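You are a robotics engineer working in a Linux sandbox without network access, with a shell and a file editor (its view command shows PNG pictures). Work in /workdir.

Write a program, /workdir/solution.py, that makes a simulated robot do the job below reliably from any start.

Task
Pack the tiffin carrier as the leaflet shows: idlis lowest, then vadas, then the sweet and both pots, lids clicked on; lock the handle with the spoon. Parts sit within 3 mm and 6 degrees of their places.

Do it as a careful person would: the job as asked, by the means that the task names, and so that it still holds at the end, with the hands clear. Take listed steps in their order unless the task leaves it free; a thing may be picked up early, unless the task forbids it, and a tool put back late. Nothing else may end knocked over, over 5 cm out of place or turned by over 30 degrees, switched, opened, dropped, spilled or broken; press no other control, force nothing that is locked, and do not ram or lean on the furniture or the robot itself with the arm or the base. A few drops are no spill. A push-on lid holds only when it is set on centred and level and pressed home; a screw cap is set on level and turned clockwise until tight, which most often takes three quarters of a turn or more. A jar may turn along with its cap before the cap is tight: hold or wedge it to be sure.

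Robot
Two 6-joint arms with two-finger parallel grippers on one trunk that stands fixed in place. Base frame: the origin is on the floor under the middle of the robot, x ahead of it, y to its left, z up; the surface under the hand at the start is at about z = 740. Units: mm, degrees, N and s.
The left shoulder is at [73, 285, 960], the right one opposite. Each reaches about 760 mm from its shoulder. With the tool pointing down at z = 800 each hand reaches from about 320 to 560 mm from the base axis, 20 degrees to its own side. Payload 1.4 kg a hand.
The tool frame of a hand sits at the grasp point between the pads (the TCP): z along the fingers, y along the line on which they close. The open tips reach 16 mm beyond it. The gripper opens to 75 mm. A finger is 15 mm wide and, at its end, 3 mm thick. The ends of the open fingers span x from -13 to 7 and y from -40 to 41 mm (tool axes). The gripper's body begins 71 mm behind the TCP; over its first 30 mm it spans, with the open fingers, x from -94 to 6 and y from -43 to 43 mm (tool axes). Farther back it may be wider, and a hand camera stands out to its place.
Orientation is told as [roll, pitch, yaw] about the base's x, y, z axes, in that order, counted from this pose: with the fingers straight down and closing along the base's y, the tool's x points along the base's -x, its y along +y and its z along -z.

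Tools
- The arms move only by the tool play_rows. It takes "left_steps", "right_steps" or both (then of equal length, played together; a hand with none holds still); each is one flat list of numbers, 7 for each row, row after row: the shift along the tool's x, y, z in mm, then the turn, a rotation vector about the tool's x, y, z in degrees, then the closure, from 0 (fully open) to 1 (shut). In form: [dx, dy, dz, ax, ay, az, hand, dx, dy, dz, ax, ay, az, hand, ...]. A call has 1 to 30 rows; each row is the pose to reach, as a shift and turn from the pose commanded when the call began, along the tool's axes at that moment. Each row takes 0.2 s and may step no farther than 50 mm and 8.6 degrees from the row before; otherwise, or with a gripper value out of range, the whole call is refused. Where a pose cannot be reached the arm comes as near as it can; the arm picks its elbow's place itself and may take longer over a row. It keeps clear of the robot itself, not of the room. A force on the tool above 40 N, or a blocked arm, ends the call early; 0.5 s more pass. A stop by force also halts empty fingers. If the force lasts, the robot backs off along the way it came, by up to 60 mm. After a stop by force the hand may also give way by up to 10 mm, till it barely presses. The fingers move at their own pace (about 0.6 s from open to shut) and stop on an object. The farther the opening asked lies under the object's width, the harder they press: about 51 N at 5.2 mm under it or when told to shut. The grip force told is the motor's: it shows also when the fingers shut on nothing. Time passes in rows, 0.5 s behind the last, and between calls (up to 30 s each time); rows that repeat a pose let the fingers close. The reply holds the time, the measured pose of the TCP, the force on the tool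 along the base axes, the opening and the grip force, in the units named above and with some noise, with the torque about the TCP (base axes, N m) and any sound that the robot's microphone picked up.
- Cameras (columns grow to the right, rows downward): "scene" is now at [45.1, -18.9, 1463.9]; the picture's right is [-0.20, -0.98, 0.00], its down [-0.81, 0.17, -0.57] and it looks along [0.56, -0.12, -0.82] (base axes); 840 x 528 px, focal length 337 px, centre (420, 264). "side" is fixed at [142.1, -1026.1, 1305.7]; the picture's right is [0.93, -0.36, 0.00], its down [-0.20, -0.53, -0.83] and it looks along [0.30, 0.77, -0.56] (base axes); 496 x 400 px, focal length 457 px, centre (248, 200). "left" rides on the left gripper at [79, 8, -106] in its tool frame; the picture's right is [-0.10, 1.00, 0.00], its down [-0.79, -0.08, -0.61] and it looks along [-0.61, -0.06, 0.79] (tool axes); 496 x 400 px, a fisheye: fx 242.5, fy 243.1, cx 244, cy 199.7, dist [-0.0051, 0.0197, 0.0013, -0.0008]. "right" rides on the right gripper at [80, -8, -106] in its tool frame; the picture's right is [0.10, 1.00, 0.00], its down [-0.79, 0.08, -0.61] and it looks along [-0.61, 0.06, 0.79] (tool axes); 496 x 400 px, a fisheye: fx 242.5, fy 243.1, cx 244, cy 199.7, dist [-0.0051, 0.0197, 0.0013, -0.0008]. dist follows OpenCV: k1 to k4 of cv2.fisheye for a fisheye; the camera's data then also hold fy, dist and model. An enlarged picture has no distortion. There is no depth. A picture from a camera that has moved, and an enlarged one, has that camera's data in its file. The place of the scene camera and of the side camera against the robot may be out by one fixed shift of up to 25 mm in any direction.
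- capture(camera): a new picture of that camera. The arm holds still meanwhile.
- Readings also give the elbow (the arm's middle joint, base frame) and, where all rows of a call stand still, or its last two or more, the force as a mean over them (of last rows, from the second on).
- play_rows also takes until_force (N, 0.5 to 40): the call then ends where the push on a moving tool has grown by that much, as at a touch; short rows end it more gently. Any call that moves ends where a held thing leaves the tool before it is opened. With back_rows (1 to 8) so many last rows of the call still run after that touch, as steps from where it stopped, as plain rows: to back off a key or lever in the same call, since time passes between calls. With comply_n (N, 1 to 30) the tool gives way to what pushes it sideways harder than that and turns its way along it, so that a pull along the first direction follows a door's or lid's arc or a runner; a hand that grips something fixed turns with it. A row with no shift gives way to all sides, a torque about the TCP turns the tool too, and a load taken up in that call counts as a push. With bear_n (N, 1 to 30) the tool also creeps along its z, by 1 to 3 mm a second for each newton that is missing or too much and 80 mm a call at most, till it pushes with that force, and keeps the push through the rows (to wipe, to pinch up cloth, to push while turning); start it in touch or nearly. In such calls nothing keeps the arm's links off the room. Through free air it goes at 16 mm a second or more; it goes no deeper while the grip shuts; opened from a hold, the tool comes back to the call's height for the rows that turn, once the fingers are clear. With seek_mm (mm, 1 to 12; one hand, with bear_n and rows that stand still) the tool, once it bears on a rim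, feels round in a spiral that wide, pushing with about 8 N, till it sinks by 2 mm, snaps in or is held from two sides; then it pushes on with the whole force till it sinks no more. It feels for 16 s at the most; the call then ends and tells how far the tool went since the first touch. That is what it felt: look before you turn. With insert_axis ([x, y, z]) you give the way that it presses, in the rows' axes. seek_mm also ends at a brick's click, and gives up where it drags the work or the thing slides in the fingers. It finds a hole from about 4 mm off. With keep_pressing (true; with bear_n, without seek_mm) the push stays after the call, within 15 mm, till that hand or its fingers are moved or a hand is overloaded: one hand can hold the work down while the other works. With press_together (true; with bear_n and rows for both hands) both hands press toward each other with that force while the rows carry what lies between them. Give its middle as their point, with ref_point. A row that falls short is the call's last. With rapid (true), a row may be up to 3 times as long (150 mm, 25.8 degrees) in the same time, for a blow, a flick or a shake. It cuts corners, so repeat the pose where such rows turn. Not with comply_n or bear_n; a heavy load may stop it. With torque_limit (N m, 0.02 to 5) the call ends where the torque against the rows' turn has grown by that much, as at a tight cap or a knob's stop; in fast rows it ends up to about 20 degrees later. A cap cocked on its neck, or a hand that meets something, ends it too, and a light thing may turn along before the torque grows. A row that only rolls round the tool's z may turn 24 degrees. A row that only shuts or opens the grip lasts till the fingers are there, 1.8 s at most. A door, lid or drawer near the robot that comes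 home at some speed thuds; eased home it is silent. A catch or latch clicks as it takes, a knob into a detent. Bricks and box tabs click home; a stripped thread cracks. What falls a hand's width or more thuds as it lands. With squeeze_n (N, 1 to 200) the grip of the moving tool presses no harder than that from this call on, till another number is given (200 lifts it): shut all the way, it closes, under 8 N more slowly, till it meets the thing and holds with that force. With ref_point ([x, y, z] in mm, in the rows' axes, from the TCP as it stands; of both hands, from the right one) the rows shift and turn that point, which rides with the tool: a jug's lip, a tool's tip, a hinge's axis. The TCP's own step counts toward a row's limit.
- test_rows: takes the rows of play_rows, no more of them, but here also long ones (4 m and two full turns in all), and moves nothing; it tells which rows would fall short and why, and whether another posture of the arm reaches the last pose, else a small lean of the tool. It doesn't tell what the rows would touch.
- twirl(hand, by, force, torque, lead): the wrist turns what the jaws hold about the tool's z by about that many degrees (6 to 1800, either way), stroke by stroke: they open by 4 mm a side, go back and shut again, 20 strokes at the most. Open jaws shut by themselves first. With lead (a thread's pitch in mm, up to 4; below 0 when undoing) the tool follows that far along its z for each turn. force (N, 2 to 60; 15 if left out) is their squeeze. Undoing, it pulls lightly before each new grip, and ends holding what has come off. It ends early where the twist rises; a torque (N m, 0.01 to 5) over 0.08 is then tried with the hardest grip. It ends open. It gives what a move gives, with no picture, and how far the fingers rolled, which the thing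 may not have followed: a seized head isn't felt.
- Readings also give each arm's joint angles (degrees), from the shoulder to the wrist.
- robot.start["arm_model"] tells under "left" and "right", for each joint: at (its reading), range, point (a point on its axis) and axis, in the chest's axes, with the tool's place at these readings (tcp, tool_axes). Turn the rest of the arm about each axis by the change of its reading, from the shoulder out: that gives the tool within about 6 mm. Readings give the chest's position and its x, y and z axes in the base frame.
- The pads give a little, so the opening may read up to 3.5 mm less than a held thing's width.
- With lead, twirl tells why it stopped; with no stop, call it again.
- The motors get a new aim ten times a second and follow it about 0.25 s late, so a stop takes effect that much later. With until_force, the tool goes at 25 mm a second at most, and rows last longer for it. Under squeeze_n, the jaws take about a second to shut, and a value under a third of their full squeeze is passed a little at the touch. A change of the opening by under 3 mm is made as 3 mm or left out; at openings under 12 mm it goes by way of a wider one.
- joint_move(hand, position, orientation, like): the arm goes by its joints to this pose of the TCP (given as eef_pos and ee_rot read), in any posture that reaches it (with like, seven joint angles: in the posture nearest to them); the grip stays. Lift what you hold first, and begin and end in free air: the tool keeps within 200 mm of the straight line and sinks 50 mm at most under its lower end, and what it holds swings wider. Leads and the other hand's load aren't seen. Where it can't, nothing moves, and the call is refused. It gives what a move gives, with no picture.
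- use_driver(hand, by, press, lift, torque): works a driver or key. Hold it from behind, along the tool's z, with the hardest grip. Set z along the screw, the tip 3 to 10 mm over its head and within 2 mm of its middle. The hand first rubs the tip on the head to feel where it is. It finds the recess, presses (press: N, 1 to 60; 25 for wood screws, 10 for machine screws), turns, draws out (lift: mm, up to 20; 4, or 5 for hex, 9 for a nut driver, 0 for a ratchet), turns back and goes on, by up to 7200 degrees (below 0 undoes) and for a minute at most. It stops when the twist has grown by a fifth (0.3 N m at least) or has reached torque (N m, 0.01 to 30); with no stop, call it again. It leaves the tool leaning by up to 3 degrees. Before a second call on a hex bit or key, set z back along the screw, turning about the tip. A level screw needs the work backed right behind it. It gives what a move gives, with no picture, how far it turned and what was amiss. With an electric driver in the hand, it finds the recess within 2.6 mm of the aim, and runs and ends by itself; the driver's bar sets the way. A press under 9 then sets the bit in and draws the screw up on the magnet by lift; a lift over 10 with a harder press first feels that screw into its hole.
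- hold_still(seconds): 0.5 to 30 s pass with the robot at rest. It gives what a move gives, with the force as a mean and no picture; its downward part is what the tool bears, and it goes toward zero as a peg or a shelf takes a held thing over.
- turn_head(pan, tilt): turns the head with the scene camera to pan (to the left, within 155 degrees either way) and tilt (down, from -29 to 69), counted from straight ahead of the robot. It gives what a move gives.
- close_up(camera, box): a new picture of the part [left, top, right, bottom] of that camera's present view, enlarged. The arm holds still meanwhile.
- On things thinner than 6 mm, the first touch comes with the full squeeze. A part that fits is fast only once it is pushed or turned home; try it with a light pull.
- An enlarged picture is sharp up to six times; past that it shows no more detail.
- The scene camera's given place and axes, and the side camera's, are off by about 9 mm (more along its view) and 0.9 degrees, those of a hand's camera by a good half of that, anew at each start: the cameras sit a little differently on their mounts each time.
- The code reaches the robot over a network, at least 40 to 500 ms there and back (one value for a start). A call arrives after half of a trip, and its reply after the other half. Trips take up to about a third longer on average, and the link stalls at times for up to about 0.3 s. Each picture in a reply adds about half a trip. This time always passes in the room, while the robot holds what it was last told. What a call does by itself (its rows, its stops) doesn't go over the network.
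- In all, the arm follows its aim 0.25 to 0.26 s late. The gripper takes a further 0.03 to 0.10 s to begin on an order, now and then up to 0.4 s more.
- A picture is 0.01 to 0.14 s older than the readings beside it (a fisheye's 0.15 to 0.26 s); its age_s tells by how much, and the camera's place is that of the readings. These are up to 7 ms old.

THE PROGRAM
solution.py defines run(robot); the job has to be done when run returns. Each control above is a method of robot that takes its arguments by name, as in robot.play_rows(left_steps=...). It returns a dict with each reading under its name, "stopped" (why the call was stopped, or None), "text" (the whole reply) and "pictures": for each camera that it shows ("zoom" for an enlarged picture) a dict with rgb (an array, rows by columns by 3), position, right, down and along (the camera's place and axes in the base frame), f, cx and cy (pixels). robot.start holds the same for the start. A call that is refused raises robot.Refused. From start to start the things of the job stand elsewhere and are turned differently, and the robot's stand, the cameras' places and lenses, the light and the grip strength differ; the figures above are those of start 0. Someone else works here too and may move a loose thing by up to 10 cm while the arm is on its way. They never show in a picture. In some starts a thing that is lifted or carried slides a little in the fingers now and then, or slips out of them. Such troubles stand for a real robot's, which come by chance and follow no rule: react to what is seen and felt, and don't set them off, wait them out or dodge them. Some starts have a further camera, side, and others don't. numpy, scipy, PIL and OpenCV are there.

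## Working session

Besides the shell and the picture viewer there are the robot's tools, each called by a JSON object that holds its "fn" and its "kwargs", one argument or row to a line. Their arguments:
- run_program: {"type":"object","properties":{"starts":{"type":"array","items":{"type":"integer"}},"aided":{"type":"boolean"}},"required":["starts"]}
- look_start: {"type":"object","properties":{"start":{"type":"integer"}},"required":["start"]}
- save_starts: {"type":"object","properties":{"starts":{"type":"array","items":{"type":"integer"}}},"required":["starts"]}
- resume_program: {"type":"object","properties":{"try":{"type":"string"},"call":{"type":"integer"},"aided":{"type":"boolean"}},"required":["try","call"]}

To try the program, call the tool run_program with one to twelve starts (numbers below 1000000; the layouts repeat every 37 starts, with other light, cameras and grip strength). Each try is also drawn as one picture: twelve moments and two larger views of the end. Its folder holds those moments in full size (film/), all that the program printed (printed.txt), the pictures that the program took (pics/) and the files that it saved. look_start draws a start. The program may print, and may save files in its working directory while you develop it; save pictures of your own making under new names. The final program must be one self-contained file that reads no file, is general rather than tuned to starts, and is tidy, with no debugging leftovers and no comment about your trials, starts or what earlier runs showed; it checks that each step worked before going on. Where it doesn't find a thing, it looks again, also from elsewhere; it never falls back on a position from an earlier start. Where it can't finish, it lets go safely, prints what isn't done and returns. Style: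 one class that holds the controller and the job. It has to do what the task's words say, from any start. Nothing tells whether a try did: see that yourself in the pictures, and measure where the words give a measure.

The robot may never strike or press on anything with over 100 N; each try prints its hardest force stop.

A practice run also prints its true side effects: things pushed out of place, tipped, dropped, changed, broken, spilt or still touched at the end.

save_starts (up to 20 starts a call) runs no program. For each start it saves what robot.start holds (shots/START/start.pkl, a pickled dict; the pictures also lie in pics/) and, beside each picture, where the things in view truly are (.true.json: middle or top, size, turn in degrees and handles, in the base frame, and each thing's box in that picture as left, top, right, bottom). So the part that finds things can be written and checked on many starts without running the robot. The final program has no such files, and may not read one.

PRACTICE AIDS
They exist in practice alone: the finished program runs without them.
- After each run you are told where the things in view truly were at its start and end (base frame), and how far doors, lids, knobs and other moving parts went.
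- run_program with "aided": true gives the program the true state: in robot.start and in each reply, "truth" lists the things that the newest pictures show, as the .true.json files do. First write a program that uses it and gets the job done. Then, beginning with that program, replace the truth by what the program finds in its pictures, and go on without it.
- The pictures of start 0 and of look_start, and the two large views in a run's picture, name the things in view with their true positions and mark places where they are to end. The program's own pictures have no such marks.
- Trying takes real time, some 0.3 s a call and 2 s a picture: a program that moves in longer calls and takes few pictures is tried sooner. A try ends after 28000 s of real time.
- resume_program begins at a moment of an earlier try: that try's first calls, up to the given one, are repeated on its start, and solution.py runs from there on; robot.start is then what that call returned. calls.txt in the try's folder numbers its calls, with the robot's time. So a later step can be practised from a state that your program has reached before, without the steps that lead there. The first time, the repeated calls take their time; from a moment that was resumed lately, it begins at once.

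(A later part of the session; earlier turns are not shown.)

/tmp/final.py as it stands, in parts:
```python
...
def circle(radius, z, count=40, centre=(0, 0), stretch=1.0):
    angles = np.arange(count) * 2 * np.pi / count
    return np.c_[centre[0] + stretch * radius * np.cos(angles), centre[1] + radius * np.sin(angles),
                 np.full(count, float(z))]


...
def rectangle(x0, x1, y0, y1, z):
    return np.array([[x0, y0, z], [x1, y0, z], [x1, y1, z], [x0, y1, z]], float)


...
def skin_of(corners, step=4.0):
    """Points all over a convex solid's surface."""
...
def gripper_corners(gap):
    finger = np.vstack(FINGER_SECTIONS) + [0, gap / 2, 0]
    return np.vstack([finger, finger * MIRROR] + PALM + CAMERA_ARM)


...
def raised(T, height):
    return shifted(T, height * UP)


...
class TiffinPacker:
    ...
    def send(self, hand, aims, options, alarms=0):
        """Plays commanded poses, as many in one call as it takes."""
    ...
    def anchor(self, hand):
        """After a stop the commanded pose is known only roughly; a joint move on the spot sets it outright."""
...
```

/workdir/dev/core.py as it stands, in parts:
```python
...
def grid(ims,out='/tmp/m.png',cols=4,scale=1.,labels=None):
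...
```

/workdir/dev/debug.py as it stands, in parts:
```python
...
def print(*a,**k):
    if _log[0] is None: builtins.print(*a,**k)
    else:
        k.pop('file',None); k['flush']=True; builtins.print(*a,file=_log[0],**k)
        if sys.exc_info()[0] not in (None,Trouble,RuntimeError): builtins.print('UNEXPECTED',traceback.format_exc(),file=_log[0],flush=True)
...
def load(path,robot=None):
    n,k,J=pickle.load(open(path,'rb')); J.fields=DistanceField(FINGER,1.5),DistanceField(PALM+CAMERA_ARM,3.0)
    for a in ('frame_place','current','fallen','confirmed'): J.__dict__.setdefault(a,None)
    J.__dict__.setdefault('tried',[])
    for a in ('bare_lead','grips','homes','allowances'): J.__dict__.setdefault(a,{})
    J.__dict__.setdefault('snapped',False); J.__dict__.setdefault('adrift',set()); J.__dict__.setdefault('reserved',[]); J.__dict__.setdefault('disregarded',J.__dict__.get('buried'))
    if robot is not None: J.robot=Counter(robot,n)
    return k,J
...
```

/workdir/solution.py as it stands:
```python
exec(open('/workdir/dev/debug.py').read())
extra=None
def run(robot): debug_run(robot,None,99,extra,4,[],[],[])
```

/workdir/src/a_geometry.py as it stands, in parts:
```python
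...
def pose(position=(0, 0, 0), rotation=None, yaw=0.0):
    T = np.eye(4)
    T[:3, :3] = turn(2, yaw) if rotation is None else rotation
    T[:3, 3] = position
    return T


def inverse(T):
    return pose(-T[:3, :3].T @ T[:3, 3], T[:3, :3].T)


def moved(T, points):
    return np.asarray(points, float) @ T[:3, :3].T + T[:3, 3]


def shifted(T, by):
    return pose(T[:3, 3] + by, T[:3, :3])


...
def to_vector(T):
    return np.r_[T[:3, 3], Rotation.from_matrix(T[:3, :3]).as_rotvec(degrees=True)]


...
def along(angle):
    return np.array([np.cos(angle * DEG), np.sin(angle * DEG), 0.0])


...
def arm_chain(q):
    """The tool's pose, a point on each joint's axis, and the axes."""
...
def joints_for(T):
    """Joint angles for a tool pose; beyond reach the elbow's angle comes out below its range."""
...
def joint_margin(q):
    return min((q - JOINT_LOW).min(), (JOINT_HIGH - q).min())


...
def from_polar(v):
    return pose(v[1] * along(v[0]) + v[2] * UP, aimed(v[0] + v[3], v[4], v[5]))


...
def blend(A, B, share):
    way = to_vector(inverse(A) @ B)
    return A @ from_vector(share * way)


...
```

```bash
cd /workdir; cat src/b_shapes.py | sed -n 1,142p
```

```text
# ---------------------------------------------------------------- shapes
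# A part's origin lies under its middle. Its outline is what the cameras match: fixed edges, and
# convex "bodies" whose silhouette depends on the view. Its solids are what hides and collides.

PLANES = 22
# Colour directions in which a thing stands out against what lies round it.
BRIGHT, DARK, BLUE, BROWN, YELLOW, RED, GREY, EITHER = np.array([
    (0.1, 0.4, 0.5), (-0.6, -0.3, -0.1), (-0.6, 0.0, 0.6), (0.55, -0.33, -0.9), (0.5, 0.6, -0.6),
    (0.3, -0.6, -0.3), (0.4, -0.1, 0.6), (0.0, 0.0, 0.0)])


def circle(radius, z, count=40, centre=(0, 0), stretch=1.0):
    angles = np.arange(count) * 2 * np.pi / count
    return np.c_[centre[0] + stretch * radius * np.cos(angles), centre[1] + radius * np.sin(angles),
                 np.full(count, float(z))]


def lathe(profile, count=40):
    return np.vstack([circle(radius, z, count) for radius, z in profile])


def cushion(radius, height, shoulder):
    """Profile of a round cake; shoulder is the share of the radius that curves."""
    angles = np.linspace(-1, 1, 13) * np.pi / 2
    return list(zip(radius * (1 - shoulder + shoulder * np.cos(angles)), height / 2 * (1 + np.sin(angles))))


def box(xs, ys, zs):
    return np.array(list(product(xs, ys, zs)), float)


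def rectangle(x0, x1, y0, y1, z):
    return np.array([[x0, y0, z], [x1, y0, z], [x1, y1, z], [x0, y1, z]], float)


def face(corners, tone=BRIGHT, normal=UP, hole=False, skip=(), weight=1.0):
    """Edges round a flat convex face, as rows: start, end, outward, facing, tone, weight."""
    corners = np.asarray(corners, float)
    ends = np.roll(corners, -1, axis=0)
    outward = unit(np.cross(ends - corners, normal))
    outward *= np.sign(((corners - corners.mean(0)) * outward).sum(1))[:, None] * (-1 if hole else 1)
    rows = np.c_[corners, ends, outward, np.tile(np.r_[normal, tone, weight], (len(corners), 1))]
    return np.delete(rows, list(skip), axis=0)


def half_turned(rows):
    """Points or edges, turned by half a turn about z."""
    signs = np.r_[np.tile([-1, -1, 1], 4), 1, 1, 1, 1]
    return rows * signs[:rows.shape[1]]


def both_ends(items):
    return items + [half_turned(item) for item in items]


def wall(inner, outer, z0, z1, count=20):
    rings = [circle(r, z, count) for r in (inner, outer) for z in (z0, z1)]
    return [np.array([ring[(i + k) % count] for ring in rings for k in (0, 1)]) for i in range(count)]


def planes_of(corners):
    """A convex solid as a fixed number of half-spaces."""
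    return np.resize(np.unique(ConvexHull(corners).equations.round(3), axis=0), (PLANES, 4))


def skin_of(corners, step=4.0):
    """Points all over a convex solid's surface."""
    points = []
    for a, b, c in corners[ConvexHull(corners).simplices]:
        n = int(max(np.linalg.norm(b - a), np.linalg.norm(c - a), np.linalg.norm(c - b)) / step) + 1
        u, v = np.tril_indices(n + 1)
        points.append(a + np.outer(u - v, b - a) / n + np.outer(v, c - a) / n)
    points = np.vstack([corners] + points)
    return points[np.unique((points / (0.6 * step)).round(), axis=0, return_index=True)[1]]


def moved_planes(T, planes):
    normals = planes[..., :3] @ T[:3, :3].T
    return np.concatenate([normals, (planes[..., 3] - normals @ T[:3, 3])[..., None]], -1)


# ---------------------------------------------------------------- the gripper, in the tool's axes
# One finger is given with its pad at y = 0; the other is its mirror image.

FINGER_SECTIONS = [box((back, 6.5), (0, thick), (z,)) for z, back, thick in (
    (15, -5.4, 2.8), (-11.6, -28.8, 7.6), (-26, -41, 13.6), (-40, -57, 19.5), (-50, -95, 22.5), (-68, -95, 24))]
FINGER = [np.vstack(pair) for pair in zip(FINGER_SECTIONS, FINGER_SECTIONS[1:])]
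PALM = [box((-94, 6), (-43, 43), (-68, -84)), box((-94, -72), (-20, 20), (-83, -105)),
        np.vstack([circle(29, z, 12, (-44, 0)) for z in (-83, -205)])]
CAMERA_ARM = [box((-16, 75), (-12, 12), (-125, -108)), box((68, 106), (-22, 22), (-136, -98))]
FINGER_PLANES, PALM_PLANES = (np.array([planes_of(solid) for solid in solids]) for solids in (FINGER, PALM))
MIRROR = np.array([1, -1, 1])


def gripper_planes(gap):
    finger = moved_planes(pose((0, gap / 2, 0)), FINGER_PLANES)
    return np.concatenate([finger, finger * np.r_[MIRROR, 1], PALM_PLANES])


def gripper_corners(gap):
    finger = np.vstack(FINGER_SECTIONS) + [0, gap / 2, 0]
    return np.vstack([finger, finger * MIRROR] + PALM + CAMERA_ARM)


def finger_outline(gap):
    """The edges of the fingers that their own camera sees sharply."""
    tip, knee, root = [5.25, 2.79, 14.04], [5.31, 7.64, -13.2], [5.19, 22.3, -48.17]
    pad, corner, back = [4.47, 0.25, 14.84], [-8.26, -0.28, 11.44], [-42.4, 1.54, -26.94]
    rows = np.array([np.r_[a, b, outward, 0, 0, 0, DARK, 1] for a, b, outward in (
        (tip, knee, (0, 1, 0)), (knee, root, (0, 1, 0)), (pad, corner, (0, -1, 0)), (corner, back, (0, -1, 0)),
        (tip, pad, UP))])
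    rows[:, [1, 4]] += gap / 2
    return SimpleNamespace(edges=np.vstack([rows, rows * np.r_[np.tile(MIRROR, 4), 1, 1, 1, 1]]), bodies=[],
                           growth=0.1, off_tone=0.0)


class DistanceField:
    """How far points are from a set of convex solids, up to a range."""
    RANGE = 40.0

    def __init__(self, solids, step):
        corners = np.vstack(solids)
        self.low, self.high, self.step = corners.min(0) - self.RANGE, corners.max(0) + self.RANGE, step
        grid = np.stack(np.meshgrid(*map(np.arange, self.low, self.high + step, [step] * 3), indexing="ij"), -1)
        planes = np.array([planes_of(solid) for solid in solids])
        flat = np.array([(planes[..., :3] @ layer.reshape(-1, 3).T + planes[..., 3:]).max(1).min(0)
                         for layer in grid]).reshape(grid.shape[:3])
        self.values = np.where(flat > 0, np.maximum(flat, (ndimage.distance_transform_edt(flat > 0) - 1) * step), flat)

    def nearest(self, points):
        points = points[((points > self.low) & (points < self.high)).all(1)]
        return ndimage.map_coordinates(self.values, ((points - self.low) / self.step).T, order=1).min(initial=self.RANGE)


GRIPPER_SKIN = np.vstack([skin_of(solid, 12) for solid in PALM + CAMERA_ARM + [
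    np.vstack(FINGER_SECTIONS[::3]) * [1, side, 1] + [0, side * FULL_GAP / 4, 0] for side in (-1, 1)]])
BALL = unit([point for point in box(*[np.linspace(-1, 1, 5)] * 3) if np.abs(point).max() == 1])
FORK_GAP = 13.0  # the opening at which both fingertips push a cake
FORK = np.array([(skin_of(FINGER[0], 1.2) + [0, FORK_GAP / 2, 0]) * side for side in (1, MIRROR)])
FINGERTIP = (3.5, 15)  # x and z of the point with which shut fingers press
```

```bash
cd /workdir; grep -l test_rows -r dev runs/*/calls.txt 2>/dev/null | head; ls dev; grep -n "test_rows" runs/*/calls.txt | head -5; sed -n 775,782p runs/033_start56/calls.txt | cut -c1-300; cat dev/go.py
```

```text
runs/003_start0/calls.txt
__pycache__
batch.py
build.py
cal0.py
core.py
core0.py
debug.py
dim.json
dim2.json
dumps.py
edit.py
exp009.py
fitfinger.py
fr1.py
fr2.py
fr3.py
fr4.py
fr5.py
fr6.py
fric.py
go.py
kin.py
kinfit.py
kinfit2.py
layout0.pkl
layout10.pkl
layout11.pkl
layout13.pkl
layout16.pkl
layout17.pkl
layout18.pkl
layout3.pkl
layout5.pkl
layout7.pkl
layout8.pkl
layout9.pkl
leaf.py
leaflet.png
lg
mock.py
old_push.txt
ortho0.py
outl.py
over.py
plan.py
plot.py
poses.pkl
replay.py
see.py
shapes0.py
show.py
solids0.py
study.py
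study2.py
study3.py
study4.py
study5.py
t_direct.py
t_direct2.py
t_fail.py
t_fric.py
t_fric2.py
t_grip.py
t_lad.py
t_match.py
t_plan.py
t_pot.py
t_push.py
t_reach.py
t_rec.py
t_spoon.py
t_tin.py
t_touch.py
t_trav.py
x1.py
x2.py
x3.py
x_drag.py
x_shut.py
runs/003_start0/calls.txt:2:2 1.4 s test_rows
775 1729.8 s play_rows
776 1734.6 s play_rows
777 1736.0 s play_rows
778 1736.1 s close_up
779 1739.3 s play_rows
780 1742.3 s play_rows
781 1744.2 s play_rows
782 1746.1 s play_rows
# usage: go.py [RUN K] [until=N] [extra=code file]
import sys,pickle,glob
a=[x for x in sys.argv[1:] if '=' not in x]; kw=dict(x.split('=') for x in sys.argv[1:] if '=' in x)
res=None
if a:
    d=sorted(glob.glob(f'/workdir/runs/{a[0]}*'))[0].split('/')[-1]; res=f'{d}/ck{a[1]}.pkl'
    import re
    for l in open(f'/workdir/runs/{d}/log.txt'):
        m=re.match(r'(STEP %s .*call|END call) (\d+)'%a[1],l)
        if m: print('resume',d,'call',m.group(2)); break
ex=open('/workdir/dev/'+kw['extra']).read() if 'extra' in kw else 'extra=None'
open('/workdir/solution.py','w').write(f"exec(open('/workdir/dev/debug.py').read())\n{ex}\ndef run(robot): debug_run(robot,{res!r},{kw.get('until',99)},extra,{kw.get('tries',5)},[{kw.get('nofood','')}],[{kw.get('foodonly','')}],[{kw.get('nopots','')}])\n")
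```

```bash
cd /workdir; cat > solution.py <<'E'
exec(open('/workdir/dev/core.py').read())
def run(robot):
    np.set_printoptions(precision=1,suppress=True,linewidth=200)
    S=robot.start; out=[]
    def reading(hand):
        R = Rotation.from_euler("xyz", S[hand + "_ee_rot"], degrees=True).as_matrix()
        return pose(S[hand + "_eef_pos"], R @ TOOL_DOWN)
    def test(hand,poses):
        T0=reading(hand)
        rows=[np.r_[to_vector(inverse(T0)@T),0] for T in poses]
        return robot.test_rows(**{hand+'_steps':np.ravel(rows).tolist()})
    T=shifted(arm_chain(np.array([6.1,0.7,162.7,-14.1,-20.8,32.9]))[0],SHOULDER['right'])
    r=test('right',[raised(T,h) for h in (120,80,60,50,40,30,20,10,0)])
    print({k:v for k,v in r.items() if k!='pictures'})
    rng=np.random.default_rng(1); t0=time.time()
    while time.time()-t0<300 and len(out)<900:
        hand=HANDS[len(out)%2]
        v=np.array([rng.uniform(-75,75),rng.uniform(170,330),rng.uniform(-215,-140),rng.uniform(-70,70),rng.uniform(0,52),rng.uniform(-10,10)])
        T=from_polar(v); q=joints_for(T)
        if joint_margin(q)<2 or q[2]<135: continue
        T=shifted(T,SHOULDER[hand]); out_=along(v[0])
        c=moved(T,gripper_corners(75))
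        lee=min(np.hypot(*(c - SHOULDER[hand])[:, :2].T).min() - 100,(np.c_[c[:, 0], np.abs(c[:, 1]), c[:, 2]] - STAND).max(1).min())
        if lee<-25 or lee>45: continue
        poses=[shifted(T,100*out_+120*UP)]+[shifted(T,d*out_) for d in (100,60,45,30,20,10,0)]
        try: r=test(hand,poses)
        except robot.Refused as e: print('refused',e); continue
        out.append((hand,v,poses,r['text']))
    pickle.dump(out,open('tests.pkl','wb'))
    print(len(out))
    for o in out[:8]: print(o[0],o[1],o[3][:600])
E
head -c 600 dev/core.py
```

```text
import os; os.environ["OPENBLAS_NUM_THREADS"]="1"
import pickle, json, glob, time, sys
_src=''.join(open(f).read() for f in sorted(glob.glob('/workdir/src/*.py'))); _f=f'/tmp/all_{hash(_src)%1000 if 0 else 0}.py'; open(_f,'w').write(_src); exec(compile(_src,_f,'exec'))
np.set_printoptions(precision=2,suppress=True,linewidth=200)
from PIL import Image, ImageDraw
def grid(ims,out='/tmp/m.png',cols=4,scale=1.,labels=None):
    ims=[Image.fromarray(np.clip(i,0,255).astype(np.uint8)) for i in ims]
    if scale!=1: ims=[i.resize((int(i.width*scale),int(i.height*scale)),Image.LANCZOS) for i in ims]
 
```

{"fn": "run_program", "kwargs": {
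  "starts": [56]
}}

```text
start 56: the program ran to its end; ended at 102 s after 744 calls; force stops 0; side effects: none; picture: runs/034_start56/film.png
truly, at the start (base frame, mm): tiffin frame middle [543.0, -250.0, 833.0], turned 174.0 degrees; tiffin tin middle [388.0, -171.0, 766.0], turned 178.0 degrees; tiffin tin middle [549.0, -409.0, 766.0], turned 172.0 degrees; tiffin tin middle [644.0, 6.0, 766.0], turned 8.0 degrees; idli middle [431.0, 158.0, 755.0], turned -100.0 degrees; vada middle [354.0, 172.0, 754.0], turned -100.0 degrees; idli middle [417.0, 81.0, 755.0], turned -100.0 degrees; vada middle [340.0, 95.0, 754.0], turned -100.0 degrees; idli middle [403.0, 5.0, 755.0], turned -100.0 degrees; vada middle [326.0, 18.0, 754.0], turned -100.0 degrees; chutney pot middle [428.0, -316.0, 755.0], turned -163.0 degrees; chutney pot middle [324.0, -393.0, 755.0], turned -67.0 degrees; laddoo sweet middle [268.0, -199.0, 758.0], turned -69.0 degrees; tiffin lid middle [644.0, -688.0, 752.0], turned -14.0 degrees; carrying handle middle [443.0, -518.0, 765.0], turned 169.0 degrees; tiffin spoon middle [361.0, -661.0, 754.0], turned -91.0 degrees
truly, at the end (base frame, mm): tiffin frame middle [543.0, -250.0, 833.0], turned 174.0 degrees; tiffin tin middle [388.0, -171.0, 766.0], turned 178.0 degrees; tiffin tin middle [549.0, -409.0, 766.0], turned 172.0 degrees; tiffin tin middle [644.0, 6.0, 766.0], turned 8.0 degrees; idli middle [431.0, 158.0, 755.0], turned -100.0 degrees; vada middle [354.0, 172.0, 754.0], turned -100.0 degrees; idli middle [417.0, 81.0, 755.0], turned -100.0 degrees; vada middle [340.0, 95.0, 754.0], turned -100.0 degrees; idli middle [403.0, 5.0, 755.0], turned -100.0 degrees; vada middle [326.0, 18.0, 754.0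], turned -100.0 degrees; chutney pot middle [428.0, -316.0, 755.0], turned -163.0 degrees; chutney pot middle [324.0, -393.0, 755.0], turned -67.0 degrees; laddoo sweet middle [268.0, -199.0, 758.0], turned -69.0 degrees; tiffin lid middle [644.0, -688.0, 752.0], turned -14.0 degrees; carrying handle middle [443.0, -518.0, 765.0], turned 169.0 degrees; tiffin spoon middle [361.0, -661.0, 754.0], turned -91.0 degrees
{'stopped': None, 'text': "right hand would fall short: row 6, 7, 8, 9 (row 6: the arm would meet the robot's body; short by 6.0 mm and 0.0 degrees; no clear posture reaches the last pose from here; it does with the tool turned by [-10.0, 7.0, -9.0] degrees about the base axes)", 'right hand would fall short': "row 6, 7, 8, 9 (row 6: the arm would meet the robot's body; short by 6.0 mm and 0.0 degrees; no clear posture reaches the last pose from here; it does with the tool turned by [-10.0, 7.0, -9.0] degrees about the base axes)"}
743
left [   2.4  188.5 -168.2   38.7   31.9    8.3] left hand would fall short: row 6, 7, 8 (row 6: the arm would meet the robot's body; short by 11.0 mm and 0.0 degrees; no clear posture reaches the last pose from here; it does with the tool turned by [-11.0, 10.0, 2.0] degrees about the base axes)
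right [ -46.3  183.  -150.9   50.6   45.6   -0.6] right hand would fall short: row 5, 6, 7, 8 (row 5: the arm would meet the robot's body; short by 15.0 mm and 0.0 degrees; no clear posture reaches the last pose from here)
left [  49.7  180.  -153.1  -47.    19.5   -3.7] left hand would fall short: row 7, 8 (row 7: the arm would meet the robot's body; short by 5.0 mm and 0.0 degrees; no clear posture reaches the last pose from here; it does with the tool turned by [0.0, 15.0, -1.0] degrees about the base axes)
right [ -59.1  271.3 -186.5   31.5   34.    -1.4] every row is in reach
left [  55.1  271.1 -154.2  -22.1   28.3   -6.1] every row is in reach
right [ -58.5  202.5 -193.7  -26.    16.3    1.5] right hand would fall short: row 3, 4, 5, 6, 7, 8 (row 3: the arm would meet the robot's body; short by 5.0 mm and 0.0 degrees; no clear posture reaches the last pose from here; it does with the tool turned by [10.0, 11.0, -3.0] degrees about the base axes)
left [  28.4  250.1 -209.2   -1.6   11.1   -7.3] left hand would fall short: row 8 (row 8: the arm would meet the robot's body; short by 9.0 mm and 0.0 degrees; no clear posture reaches the last pose from here; it does with the tool turned by [-14.0, 5.0, -3.0] degrees about the base axes)
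right [  18.8  281.  -175.9  -26.7   20.6    8.8] every row is in reach
```

```bash
cd /workdir; cat > /tmp/k.py <<'E'
exec(open('/workdir/dev/core.py').read())
import re
D=pickle.load(open('runs/034_start56/tests.pkl','rb'))
S=[];why={}
for hand,v,poses,text in D:
    m=re.search(r'row ([\d, ]+) \(row (\d+): ([^;]*); short by ([\d.]+)',text)
    first=99 if not m else int(m.group(2)); w=m.group(3) if m else 'ok'; why[w]=why.get(w,0)+1
    if m and 'body' not in w: continue
    for i,T in enumerate(poses):
        if i+1<first: S.append((hand,T,0,0))
        elif i+1==first: S.append((hand,T,1,float(m.group(4))))
print(why,len(S),sum(s[2] for s in S))
pickle.dump(S,open('/tmp/S.pkl','wb'))
def lee(hand,T):
    c=moved(T,gripper_corners(75))
    return np.hypot(*(c - SHOULDER[hand])[:, :2].T).min() - 100,(np.c_[c[:, 0], np.abs(c[:, 1]), c[:, 2]] - STAND).max(1).min()
L=np.array([lee(h,T) for h,T,b,s in S]); B=np.array([s[2] for s in S])>0
l=L.min(1)
for a in range(-30,70,5):
    m=(l>=a)&(l<a+5); print(a,m.sum(),B[m].sum())
for (h,T,b,s),ll in zip(S,L):
    if b and ll.min()>12:
        c=moved(T,gripper_corners(75)); q=joints_for(shifted(T,-SHOULDER[h])); i=np.argmin(np.hypot(*(c - SHOULDER[h])[:, :2].T))
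        print(h[0],ll.round(),s,q.round(),c[i].round(),i)
E
python /tmp/k.py | cut -c1-150 | head -90
```

```text
{"the arm would meet the robot's body": 251, 'ok': 445, 'the arm would meet the other arm': 47} 5110 251
-30 0 0
-25 10 3
-20 12 3
-15 34 11
-10 52 14
-5 89 26
0 103 26
5 135 22
10 171 27
15 195 20
20 242 17
25 250 27
30 312 19
35 289 11
40 327 12
45 273 8
50 280 2
55 243 0
60 238 0
65 182 0
r [32. 21.] 15.0 [-70.  -7. 161.   9.  43. -67.] [ 150. -396.  852.] 23
r [31. 12.] 5.0 [-59.  15. 143.   6.  -6.  25.] [ 158. -387.  867.] 100
l [20. 19.] 9.0 [ 33.  21. 140.   9.  -8.   6.] [165. 356. 866.] 100
l [47. 26.] 13.0 [ 31.  15. 157.  -2.  38. -78.] [166. 401. 798.] 23
l [29. 33.] 4.0 [ 39.   2. 146.  28.   8. -44.] [189. 303. 886.] 103
r [34. 28.] 8.0 [-45.  14. 147.  -8.  -3. -12.] [ 146. -403.  844.] 102
l [51. 37.] 7.0 [ 28.  -1. 158.   2.  45. -59.] [210. 309. 820.] 102
r [13. 30.] 6.0 [-54.  10. 147.   6.  11. -21.] [ 102. -405.  871.] 102
r [46. 44.] 12.0 [-58.  14. 152.   6.   1.  50.] [ 202. -336.  874.] 100
r [17. 13.] 6.0 [-34. -10. 157.  20.   6. -56.] [ 159. -362.  860.] 23
r [35. 26.] 8.0 [-45.  10. 149.  -9.   4.   4.] [ 149. -401.  846.] 100
r [30. 33.] 5.0 [-58.  13. 150. -14.   8.  -8.] [ 133. -408.  834.] 102
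l [47. 29.] 4.0 [ 29.  -4. 159.   6. -30.  58.] [151. 416. 868.] 96
r [38. 15.] 5.0 [ 32.   8. 159.  -6.  26. -52.] [ 198. -309.  821.] 102
l [41. 46.] 7.0 [ 53.   4. 143.  36.  29. -81.] [133. 421. 875.] 23
r [43. 50.] 10.0 [-71.  -2. 156.   9.  28. -54.] [  42. -442.  822.] 103
l [22. 16.] 4.0 [ 31.  -3. 158.  12.   4. -53.] [162. 367. 840.] 23
r [27. 24.] 18.0 [-32.  10. 164. -33.  17. -31.] [ 134. -403.  801.] 102
r [16. 25.] 15.0 [-66.  12. 145.   6.   6.  -5.] [ 118. -400.  872.] 102
l [53. 48.] 13.0 [ 61.  -1. 151.  17. -24.  66.] [152. 423. 855.] 47
r [34. 26.] 14.0 [-72.  22. 138.  17.   0.  29.] [ 148. -401.  883.] 100
r [37. 41.] 12.0 [-65.   7. 146.  27.  -3.  56.] [ 120. -423.  860.] 47
l [ 99. 115.] 289.0 [ 75.  -1. 135.   1. -18.   8.] [120. 490. 918.] 100
r [27. 20.] 10.0 [-32.  13. 164. -34.  25. -32.] [ 139. -400.  790.] 102
r [46. 52.] 4.0 [-62.   2. 142.  35.  -3.  58.] [ 133. -427.  887.] 47
r [19. 30.] 11.0 [-39.  12. 148.   3.  11. -29.] [ 116. -405.  859.] 102
l [39. 25.] 9.0 [ 50.   3. 161.  -6.  15. -52.] [189. 353. 859.] 98
r [60. 45.] 7.0 [-36.  -1. 151.  18. -40.  78.] [ 165. -421.  857.] 47
l [23. 30.] 4.0 [ 51. -12. 164.   2. -39.  52.] [ 78. 422. 836.] 100
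r [47. 49.] 7.0 [-55.   4. 145.  25.   3. -47.] [  49. -446.  923.] 102
l [73. 13.] 11.0 [-44.   9. 154. -20. -37.  36.] [207. 209. 813.] 100
r [28. 15.] 11.0 [-58.  -6. 155.  26.  41. -85.] [ 151. -390.  861.] 23
r [34. 33.] 5.0 [-54.  10. 144.   1.  11. -10.] [ 140. -408.  867.] 102
r [52. 49.] 11.0 [-54.  11. 142.  30. -22.  78.] [ 148. -424.  853.] 47
l [34. 27.] 11.0 [ 39.  18. 154. -22. -24.  25.] [145. 403. 801.] 100
r [21. 19.] 11.0 [-54. -12. 155.  25. -21.  54.] [ 177. -331.  864.] 101
r [24. 35.] 4.0 [-53.   6. 164. -10.  45. -54.] [ 111. -413.  768.] 103
l [35. 44.] 12.0 [ 61.  -3. 147.  32.  -7.  61.] [123. 419. 883.] 47
r [26. 41.] 8.0 [-76.  10. 149.  -6.   2.   9.] [  95. -421.  850.] 100
l [41. 23.] 11.0 [ 44.   5. 152. -16.  -0.   4.] [169. 388. 843.] 100
r [43. 53.] 6.0 [-66.  -7. 153.  16.  16. -51.] [  21. -437.  893.] 102
l [43. 27.] 4.0 [ 39.  -2. 162.  -6.  28. -52.] [179. 378. 968.] 78
r [41. 22.] 11.0 [-46.   4. 156. -23.   4.  -3.] [ 168. -391.  836.] 102
l [173.  16.] 25.0 [-64.  36. 120.  -9. -12.  28.] [218.  77. 800.] 100
l [45. 34.] 6.0 [ 60.  12. 154. -26.   2.  -9.] [134. 425. 818.] 102
l [30. 50.] 10.0 [ 84.  -2. 152.  24. -27.  72.] [ 93. 425. 860.] 47
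r [29. 12.] 6.0 [-45.   2. 163. -33. -20.  14.] [ 154. -387.  818.] 100
r [40. 31.] 8.0 [-56.  17. 146. -11.  -1.  -2.] [ 152. -406.  833.] 102
l [32. 32.] 7.0 [ 36.  18. 145.   3. -17.  32.] [131. 411. 842.] 100
r [45. 44.] 13.0 [-36.   3. 159.   3. -48.  71.] [ 136. -423.  834.] 47
l [32. 25.] 5.0 [ 19.   3. 154.  17. -29.  61.] [192. 310. 848.] 47
l [22. 27.] 12.0 [ 42.  15. 150.  -9.  -7.  22.] [127. 402. 834.] 100
l [32. 29.] 12.0 [ 35.  10. 148.   2. -22.  32.] [135. 408. 850.] 100
l [33. 16.] 13.0 [ 38.  21. 142.  -2.  -0.  10.] [162. 386. 842.] 100
r [46. 52.] 9.0 [-81.   0. 160.  -1.  45. -60.] [  46. -445.  787.] 103
r [34. 33.] 17.0 [-49.  -1. 154.  19. -29.  64.] [ 121. -419.  855.] 47
r [27. 34.] 4.0 [-41.   9. 156.   1.  31. -51.] [ 114. -416.  793.] 103
l [13. 27.] 4.0 [ 50.  -5. 165. -14. -17.  36.] [ 77. 412. 836.] 100
l [47. 33.] 5.0 [ 57.   6. 153. -20.  -5.  -0.] [159. 408. 840.] 100
r [47. 35.] 5.0 [-59.   6. 148.  -9.   5.   1.] [ 158. -410.  860.] 102
l [56. 48.] 12.0 [ 47.  10. 144.  26.  28. -78.] [156. 423. 846.] 23
l [59. 47.] 9.0 [ 46.   6. 150.  14.  18. -66.] [161. 422. 840.] 23
l [29. 32.] 4.0 [ 40.   2. 159. -12. -24.  37.] [115. 417. 830.] 100
l [25. 23.] 12.0 [ 26.   7. 148.  29.  22. -80.] [172. 355. 852.] 23
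r [40. 36.] 13.0 [-58.   6. 160. -31. -20.  17.] [ 145. -411.  815.] 100
r [33. 24.] 14.0 [-27.  17. 145.   9.  18. -37.] [ 138. -407.  852.] 102
l [ 82. 104.] 230.0 [ 69.   1. 125.  43. -22.  47.] [ 48. 482. 970.] 100
r [18. 34.] 4.0 [-66.   6. 155. -16.   7. -11.] [ 104. -409.  838.] 102
l [43. 16.] 6.0 [-47.  18. 140.  20.  -8.  39.] [196. 255. 851.] 101
```

```bash
cd /workdir; cat > /tmp/k2.py <<'E'
exec(open('/workdir/dev/core.py').read())
S=pickle.load(open('/tmp/S.pkl','rb'))
G=np.vstack([skin_of(s,8) for s in PALM+CAMERA_ARM])
F=np.vstack([skin_of(np.vstack(FINGER_SECTIONS[::3]) * [1, side, 1] + [0, side * 37, 0],8) for side in (-1,1)])
ims=[]
for z0 in range(740,1000,45):
    im=np.full((600,400,3),255,np.uint8)
    for P,col in ((G,(0,0,200)),(F,(0,160,0))):
      for h,T,b,s in S:
        if b: continue
        p=moved(T,P); p=p[(p[:,2]>=z0)&(p[:,2]<z0+45)]
        u=(p[:,0]+50).astype(int); v=np.abs(p[:,1]).astype(int); k=(u>=0)&(u<400)&(v<600)
        im[v[k],u[k]]=col
    cv2.rectangle(im,(0,0),(196,375),(255,0,0),1); cv2.circle(im,(110,300),100,(255,0,0),1)
    for x in range(0,400,50): cv2.line(im,(x,0),(x,8),(0,0,0))
    cv2.putText(im,str(z0),(5,30),0,0.8,(0,0,0),2); ims.append(im)
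grid(ims,cols=3)
E
python /tmp/k2.py
```

```text
(no output)
```

View /tmp/m.png

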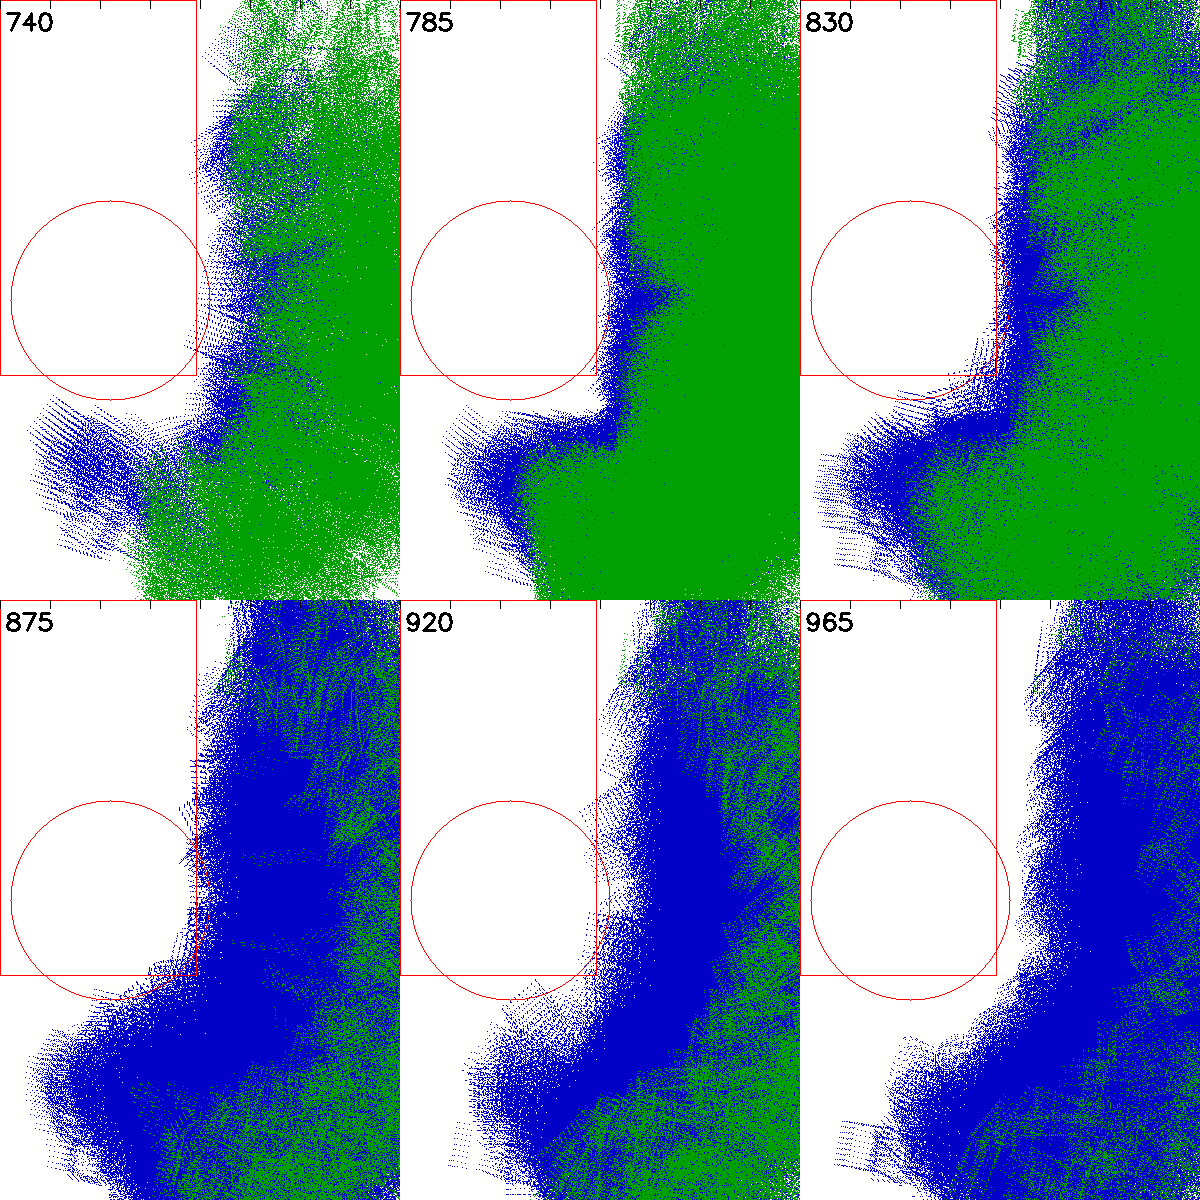

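```bash
cd /workdir; cat > /tmp/k3.py <<'E'
exec(open('/workdir/dev/core.py').read())
S=[s for s in pickle.load(open('/tmp/S.pkl','rb')) if s[3]<100]
B=np.array([s[2] for s in S])>0; short=np.array([s[3] for s in S])
print(len(GRIPPER_SKIN),len(gripper_corners(75)))
for name,P in (('corners',gripper_corners(75)),('skin',np.vstack([gripper_corners(75),GRIPPER_SKIN[::3]]))):
    C=np.array([moved(T,P) for h,T,b,s in S]); C[...,1]=np.abs(C[...,1])
    cyl=np.hypot(C[...,0]-60,C[...,1]-300).min(1)
    res=[]
    for a,b,c in product(range(150,200,5),range(400,450,5),(830,850,870,890,910,950)):
        l=(C-[a,b,c]).max(2).min(1)
        for r in (90,100,110,120):
            ll=np.minimum(l,cyl-r)
            res.append(((ll[B]>0).sum(),(ll[~B]<0).sum(),a,b,c,r,(ll[B]+0*short[B]).max().round()))
    for lim in (0,2,5,10,20):
        print(name,lim,min((r for r in res if r[0]<=lim),key=lambda r:r[1],default=None))
E
python /tmp/k3.py
```

```text
1329 104
corners 0 (np.int64(0), np.int64(784), 170, 435, 870, 90, np.float64(-2.0))
corners 2 (np.int64(1), np.int64(627), 165, 435, 870, 90, np.float64(3.0))
corners 5 (np.int64(3), np.int64(569), 165, 430, 870, 90, np.float64(3.0))
corners 10 (np.int64(7), np.int64(529), 165, 440, 850, 90, np.float64(6.0))
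corners 20 (np.int64(19), np.int64(428), 165, 430, 850, 90, np.float64(7.0))
skin 0 (np.int64(0), np.int64(699), 170, 440, 850, 90, np.float64(-0.0))
skin 2 (np.int64(1), np.int64(655), 165, 435, 870, 90, np.float64(3.0))
skin 5 (np.int64(5), np.int64(556), 165, 440, 850, 90, np.float64(5.0))
skin 10 (np.int64(9), np.int64(494), 165, 435, 850, 90, np.float64(5.0))
skin 20 (np.int64(16), np.int64(452), 165, 430, 850, 90, np.float64(7.0))
```

```bash
cd /workdir; cat > solution.py <<'E'
exec(open('/workdir/dev/core.py').read())
def run(robot):
    np.set_printoptions(precision=1,suppress=True,linewidth=200)
    J=TiffinPacker(robot); h='right'
    T=shifted(arm_chain(np.array([6.1,0.7,162.7,-14.1,-20.8,32.9]))[0],SHOULDER['right'])
    def go(T,n):
        A=J.command[h]; J.send(h,[blend(A,T,(i+1)/n) for i in range(n)]+[T],{}); print((J.reading(h)-T)[:3,3],{k:v for k,v in J.reply.items() if not k.startswith(('left_','right_','chest','head','pictures','text'))})
    go(raised(T,110),12)
    go(T,8); print(J.reply['text'])
    go(T,1)
    go(raised(T,110),8)
    J.anchor(h); go(raised(T,110),8)
    A=J.command[h]; J.send(h,[raised(T,z) for z in (80,50,20,0,20,50,80,110,110,110)],{}); print((J.reading(h)-raised(T,110))[:3,3]); print(J.reply['text'][-300:])
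E
```

```text
(no output)
```

{"fn": "run_program", "kwargs": {
  "starts": [56]
}}

```text
start 56: the program ran to its end; ended at 14 s after 7 calls; force stops 0; side effects: none; picture: runs/035_start56/film.png
truly, at the start (base frame, mm): tiffin frame middle [543.0, -250.0, 833.0], turned 174.0 degrees; tiffin tin middle [388.0, -171.0, 766.0], turned 178.0 degrees; tiffin tin middle [549.0, -409.0, 766.0], turned 172.0 degrees; tiffin tin middle [644.0, 6.0, 766.0], turned 8.0 degrees; idli middle [431.0, 158.0, 755.0], turned -100.0 degrees; vada middle [354.0, 172.0, 754.0], turned -100.0 degrees; idli middle [417.0, 81.0, 755.0], turned -100.0 degrees; vada middle [340.0, 95.0, 754.0], turned -100.0 degrees; idli middle [403.0, 5.0, 755.0], turned -100.0 degrees; vada middle [326.0, 18.0, 754.0], turned -100.0 degrees; chutney pot middle [428.0, -316.0, 755.0], turned -163.0 degrees; chutney pot middle [324.0, -393.0, 755.0], turned -67.0 degrees; laddoo sweet middle [268.0, -199.0, 758.0], turned -69.0 degrees; tiffin lid middle [644.0, -688.0, 752.0], turned -14.0 degrees; carrying handle middle [443.0, -518.0, 765.0], turned 169.0 degrees; tiffin spoon middle [361.0, -661.0, 754.0], turned -91.0 degrees
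truly, at the end (base frame, mm): tiffin frame middle [543.0, -250.0, 833.0], turned 174.0 degrees; tiffin tin middle [388.0, -171.0, 766.0], turned 178.0 degrees; tiffin tin middle [549.0, -409.0, 766.0], turned 172.0 degrees; tiffin tin middle [644.0, 6.0, 766.0], turned 8.0 degrees; idli middle [431.0, 158.0, 755.0], turned -100.0 degrees; vada middle [354.0, 172.0, 754.0], turned -100.0 degrees; idli middle [417.0, 81.0, 755.0], turned -100.0 degrees; vada middle [340.0, 95.0, 754.0], turned -100.0 degrees; idli middle [403.0, 5.0, 755.0], turned -100.0 degrees; vada middle [326.0, 18.0, 754.0], turned -100.0 degrees; chutney pot middle [428.0, -316.0, 755.0], turned -163.0 degrees; chutney pot middle [324.0, -393.0, 755.0], turned -67.0 degrees; laddoo sweet middle [268.0, -199.0, 758.0], turned -69.0 degrees; tiffin lid middle [644.0, -688.0, 752.0], turned -14.0 degrees; carrying handle middle [443.0, -518.0, 765.0], turned 169.0 degrees; tiffin spoon middle [361.0, -661.0, 754.0], turned -91.0 degrees
[ 0.4 -0.3  0.4] {'stopped': None, 'time': 4.4, "right joints allow a turn about the tool's z of": [90.0, -170.0]}
[ 0.9  0.6 38.2] {'stopped': None, 'time': 6.2, 'right hand out of reach, approached as far as the arm can': "row 6 (row 6: the arm would meet the robot's body; short by 9.0 mm and 0.0 degrees)", "right joints allow a turn about the tool's z of": [90.0, 0.0]}
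time: 6.2
left_eef_pos: [272.4, 22.5, 999.3]
left_ee_rot: [-0.1, -0.3, -0.2]
left_wrist_force: [0.0, 0.4, -0.1]
left_ft_torque: [-0.03, 0.03, -0.03]
left_finger_gap: 74.9
left_finger_force: 0.1
left_joint angles: [47.3, 24.0, 0.0, 70.9, 84.8, 90.1, 47.1]
left_elbow: [146.0, 206.2, 1201.0]
right_eef_pos: [303.9, -310.4, 821.1]
right_ee_rot: [1.8, -36.4, -33.2]
right_wrist_force: [-0.1, 1.2, 1.0]
right_ft_torque: [0.0, 0.0, -0.01]
right_finger_gap: 74.9
right_finger_force: 0.0
right_joint angles: [6.0, -11.2, 0.0, 158.7, 1.6, 110.5, 32.9]
right_elbow: [28.7, -303.0, 1218.8]
right hand out of reach, approached as far as the arm can: row 6 (row 6: the arm would meet the robot's body; short by 9.0 mm and 0.0 degrees)
right joints allow a turn about the tool's z of: [90.0, 0.0]
chest position: [-0.2, -0.0, 959.9]
chest axes: [[1.0, 0.0, 0.0], [0.0, 1.0, 0.0], [0.0, 0.0, 1.0]]
head pan, tilt: [-23.1, 59.0]
[ 0.9  0.9 38.3] {'stopped': None, 'time': 7.2, "right joints allow a turn about the tool's z of": [90.0, 0.0]}
[-0.3  0.6 34.1] {'stopped': None, 'time': 9.7, "right joints allow a turn about the tool's z of": [90.0, -170.0]}
[ 0.6 -0.   1.8] {'stopped': None, 'time': 13.0, "right joints allow a turn about the tool's z of": [90.0, -170.0]}
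[  0.   -0.2 -70.9]
d as far as the arm can: row 3 (row 3: the arm would meet the robot's body; short by 16.0 mm and 0.0 degrees)
right joints allow a turn about the tool's z of: [90.0, 0.0]
chest position: [-0.2, -0.0, 959.9]
chest axes: [[1.0, 0.0, 0.0], [0.0, 1.0, 0.0], [0.0, 0.0, 1.0]]
head pan, tilt: [-23.1, 59.0]
```

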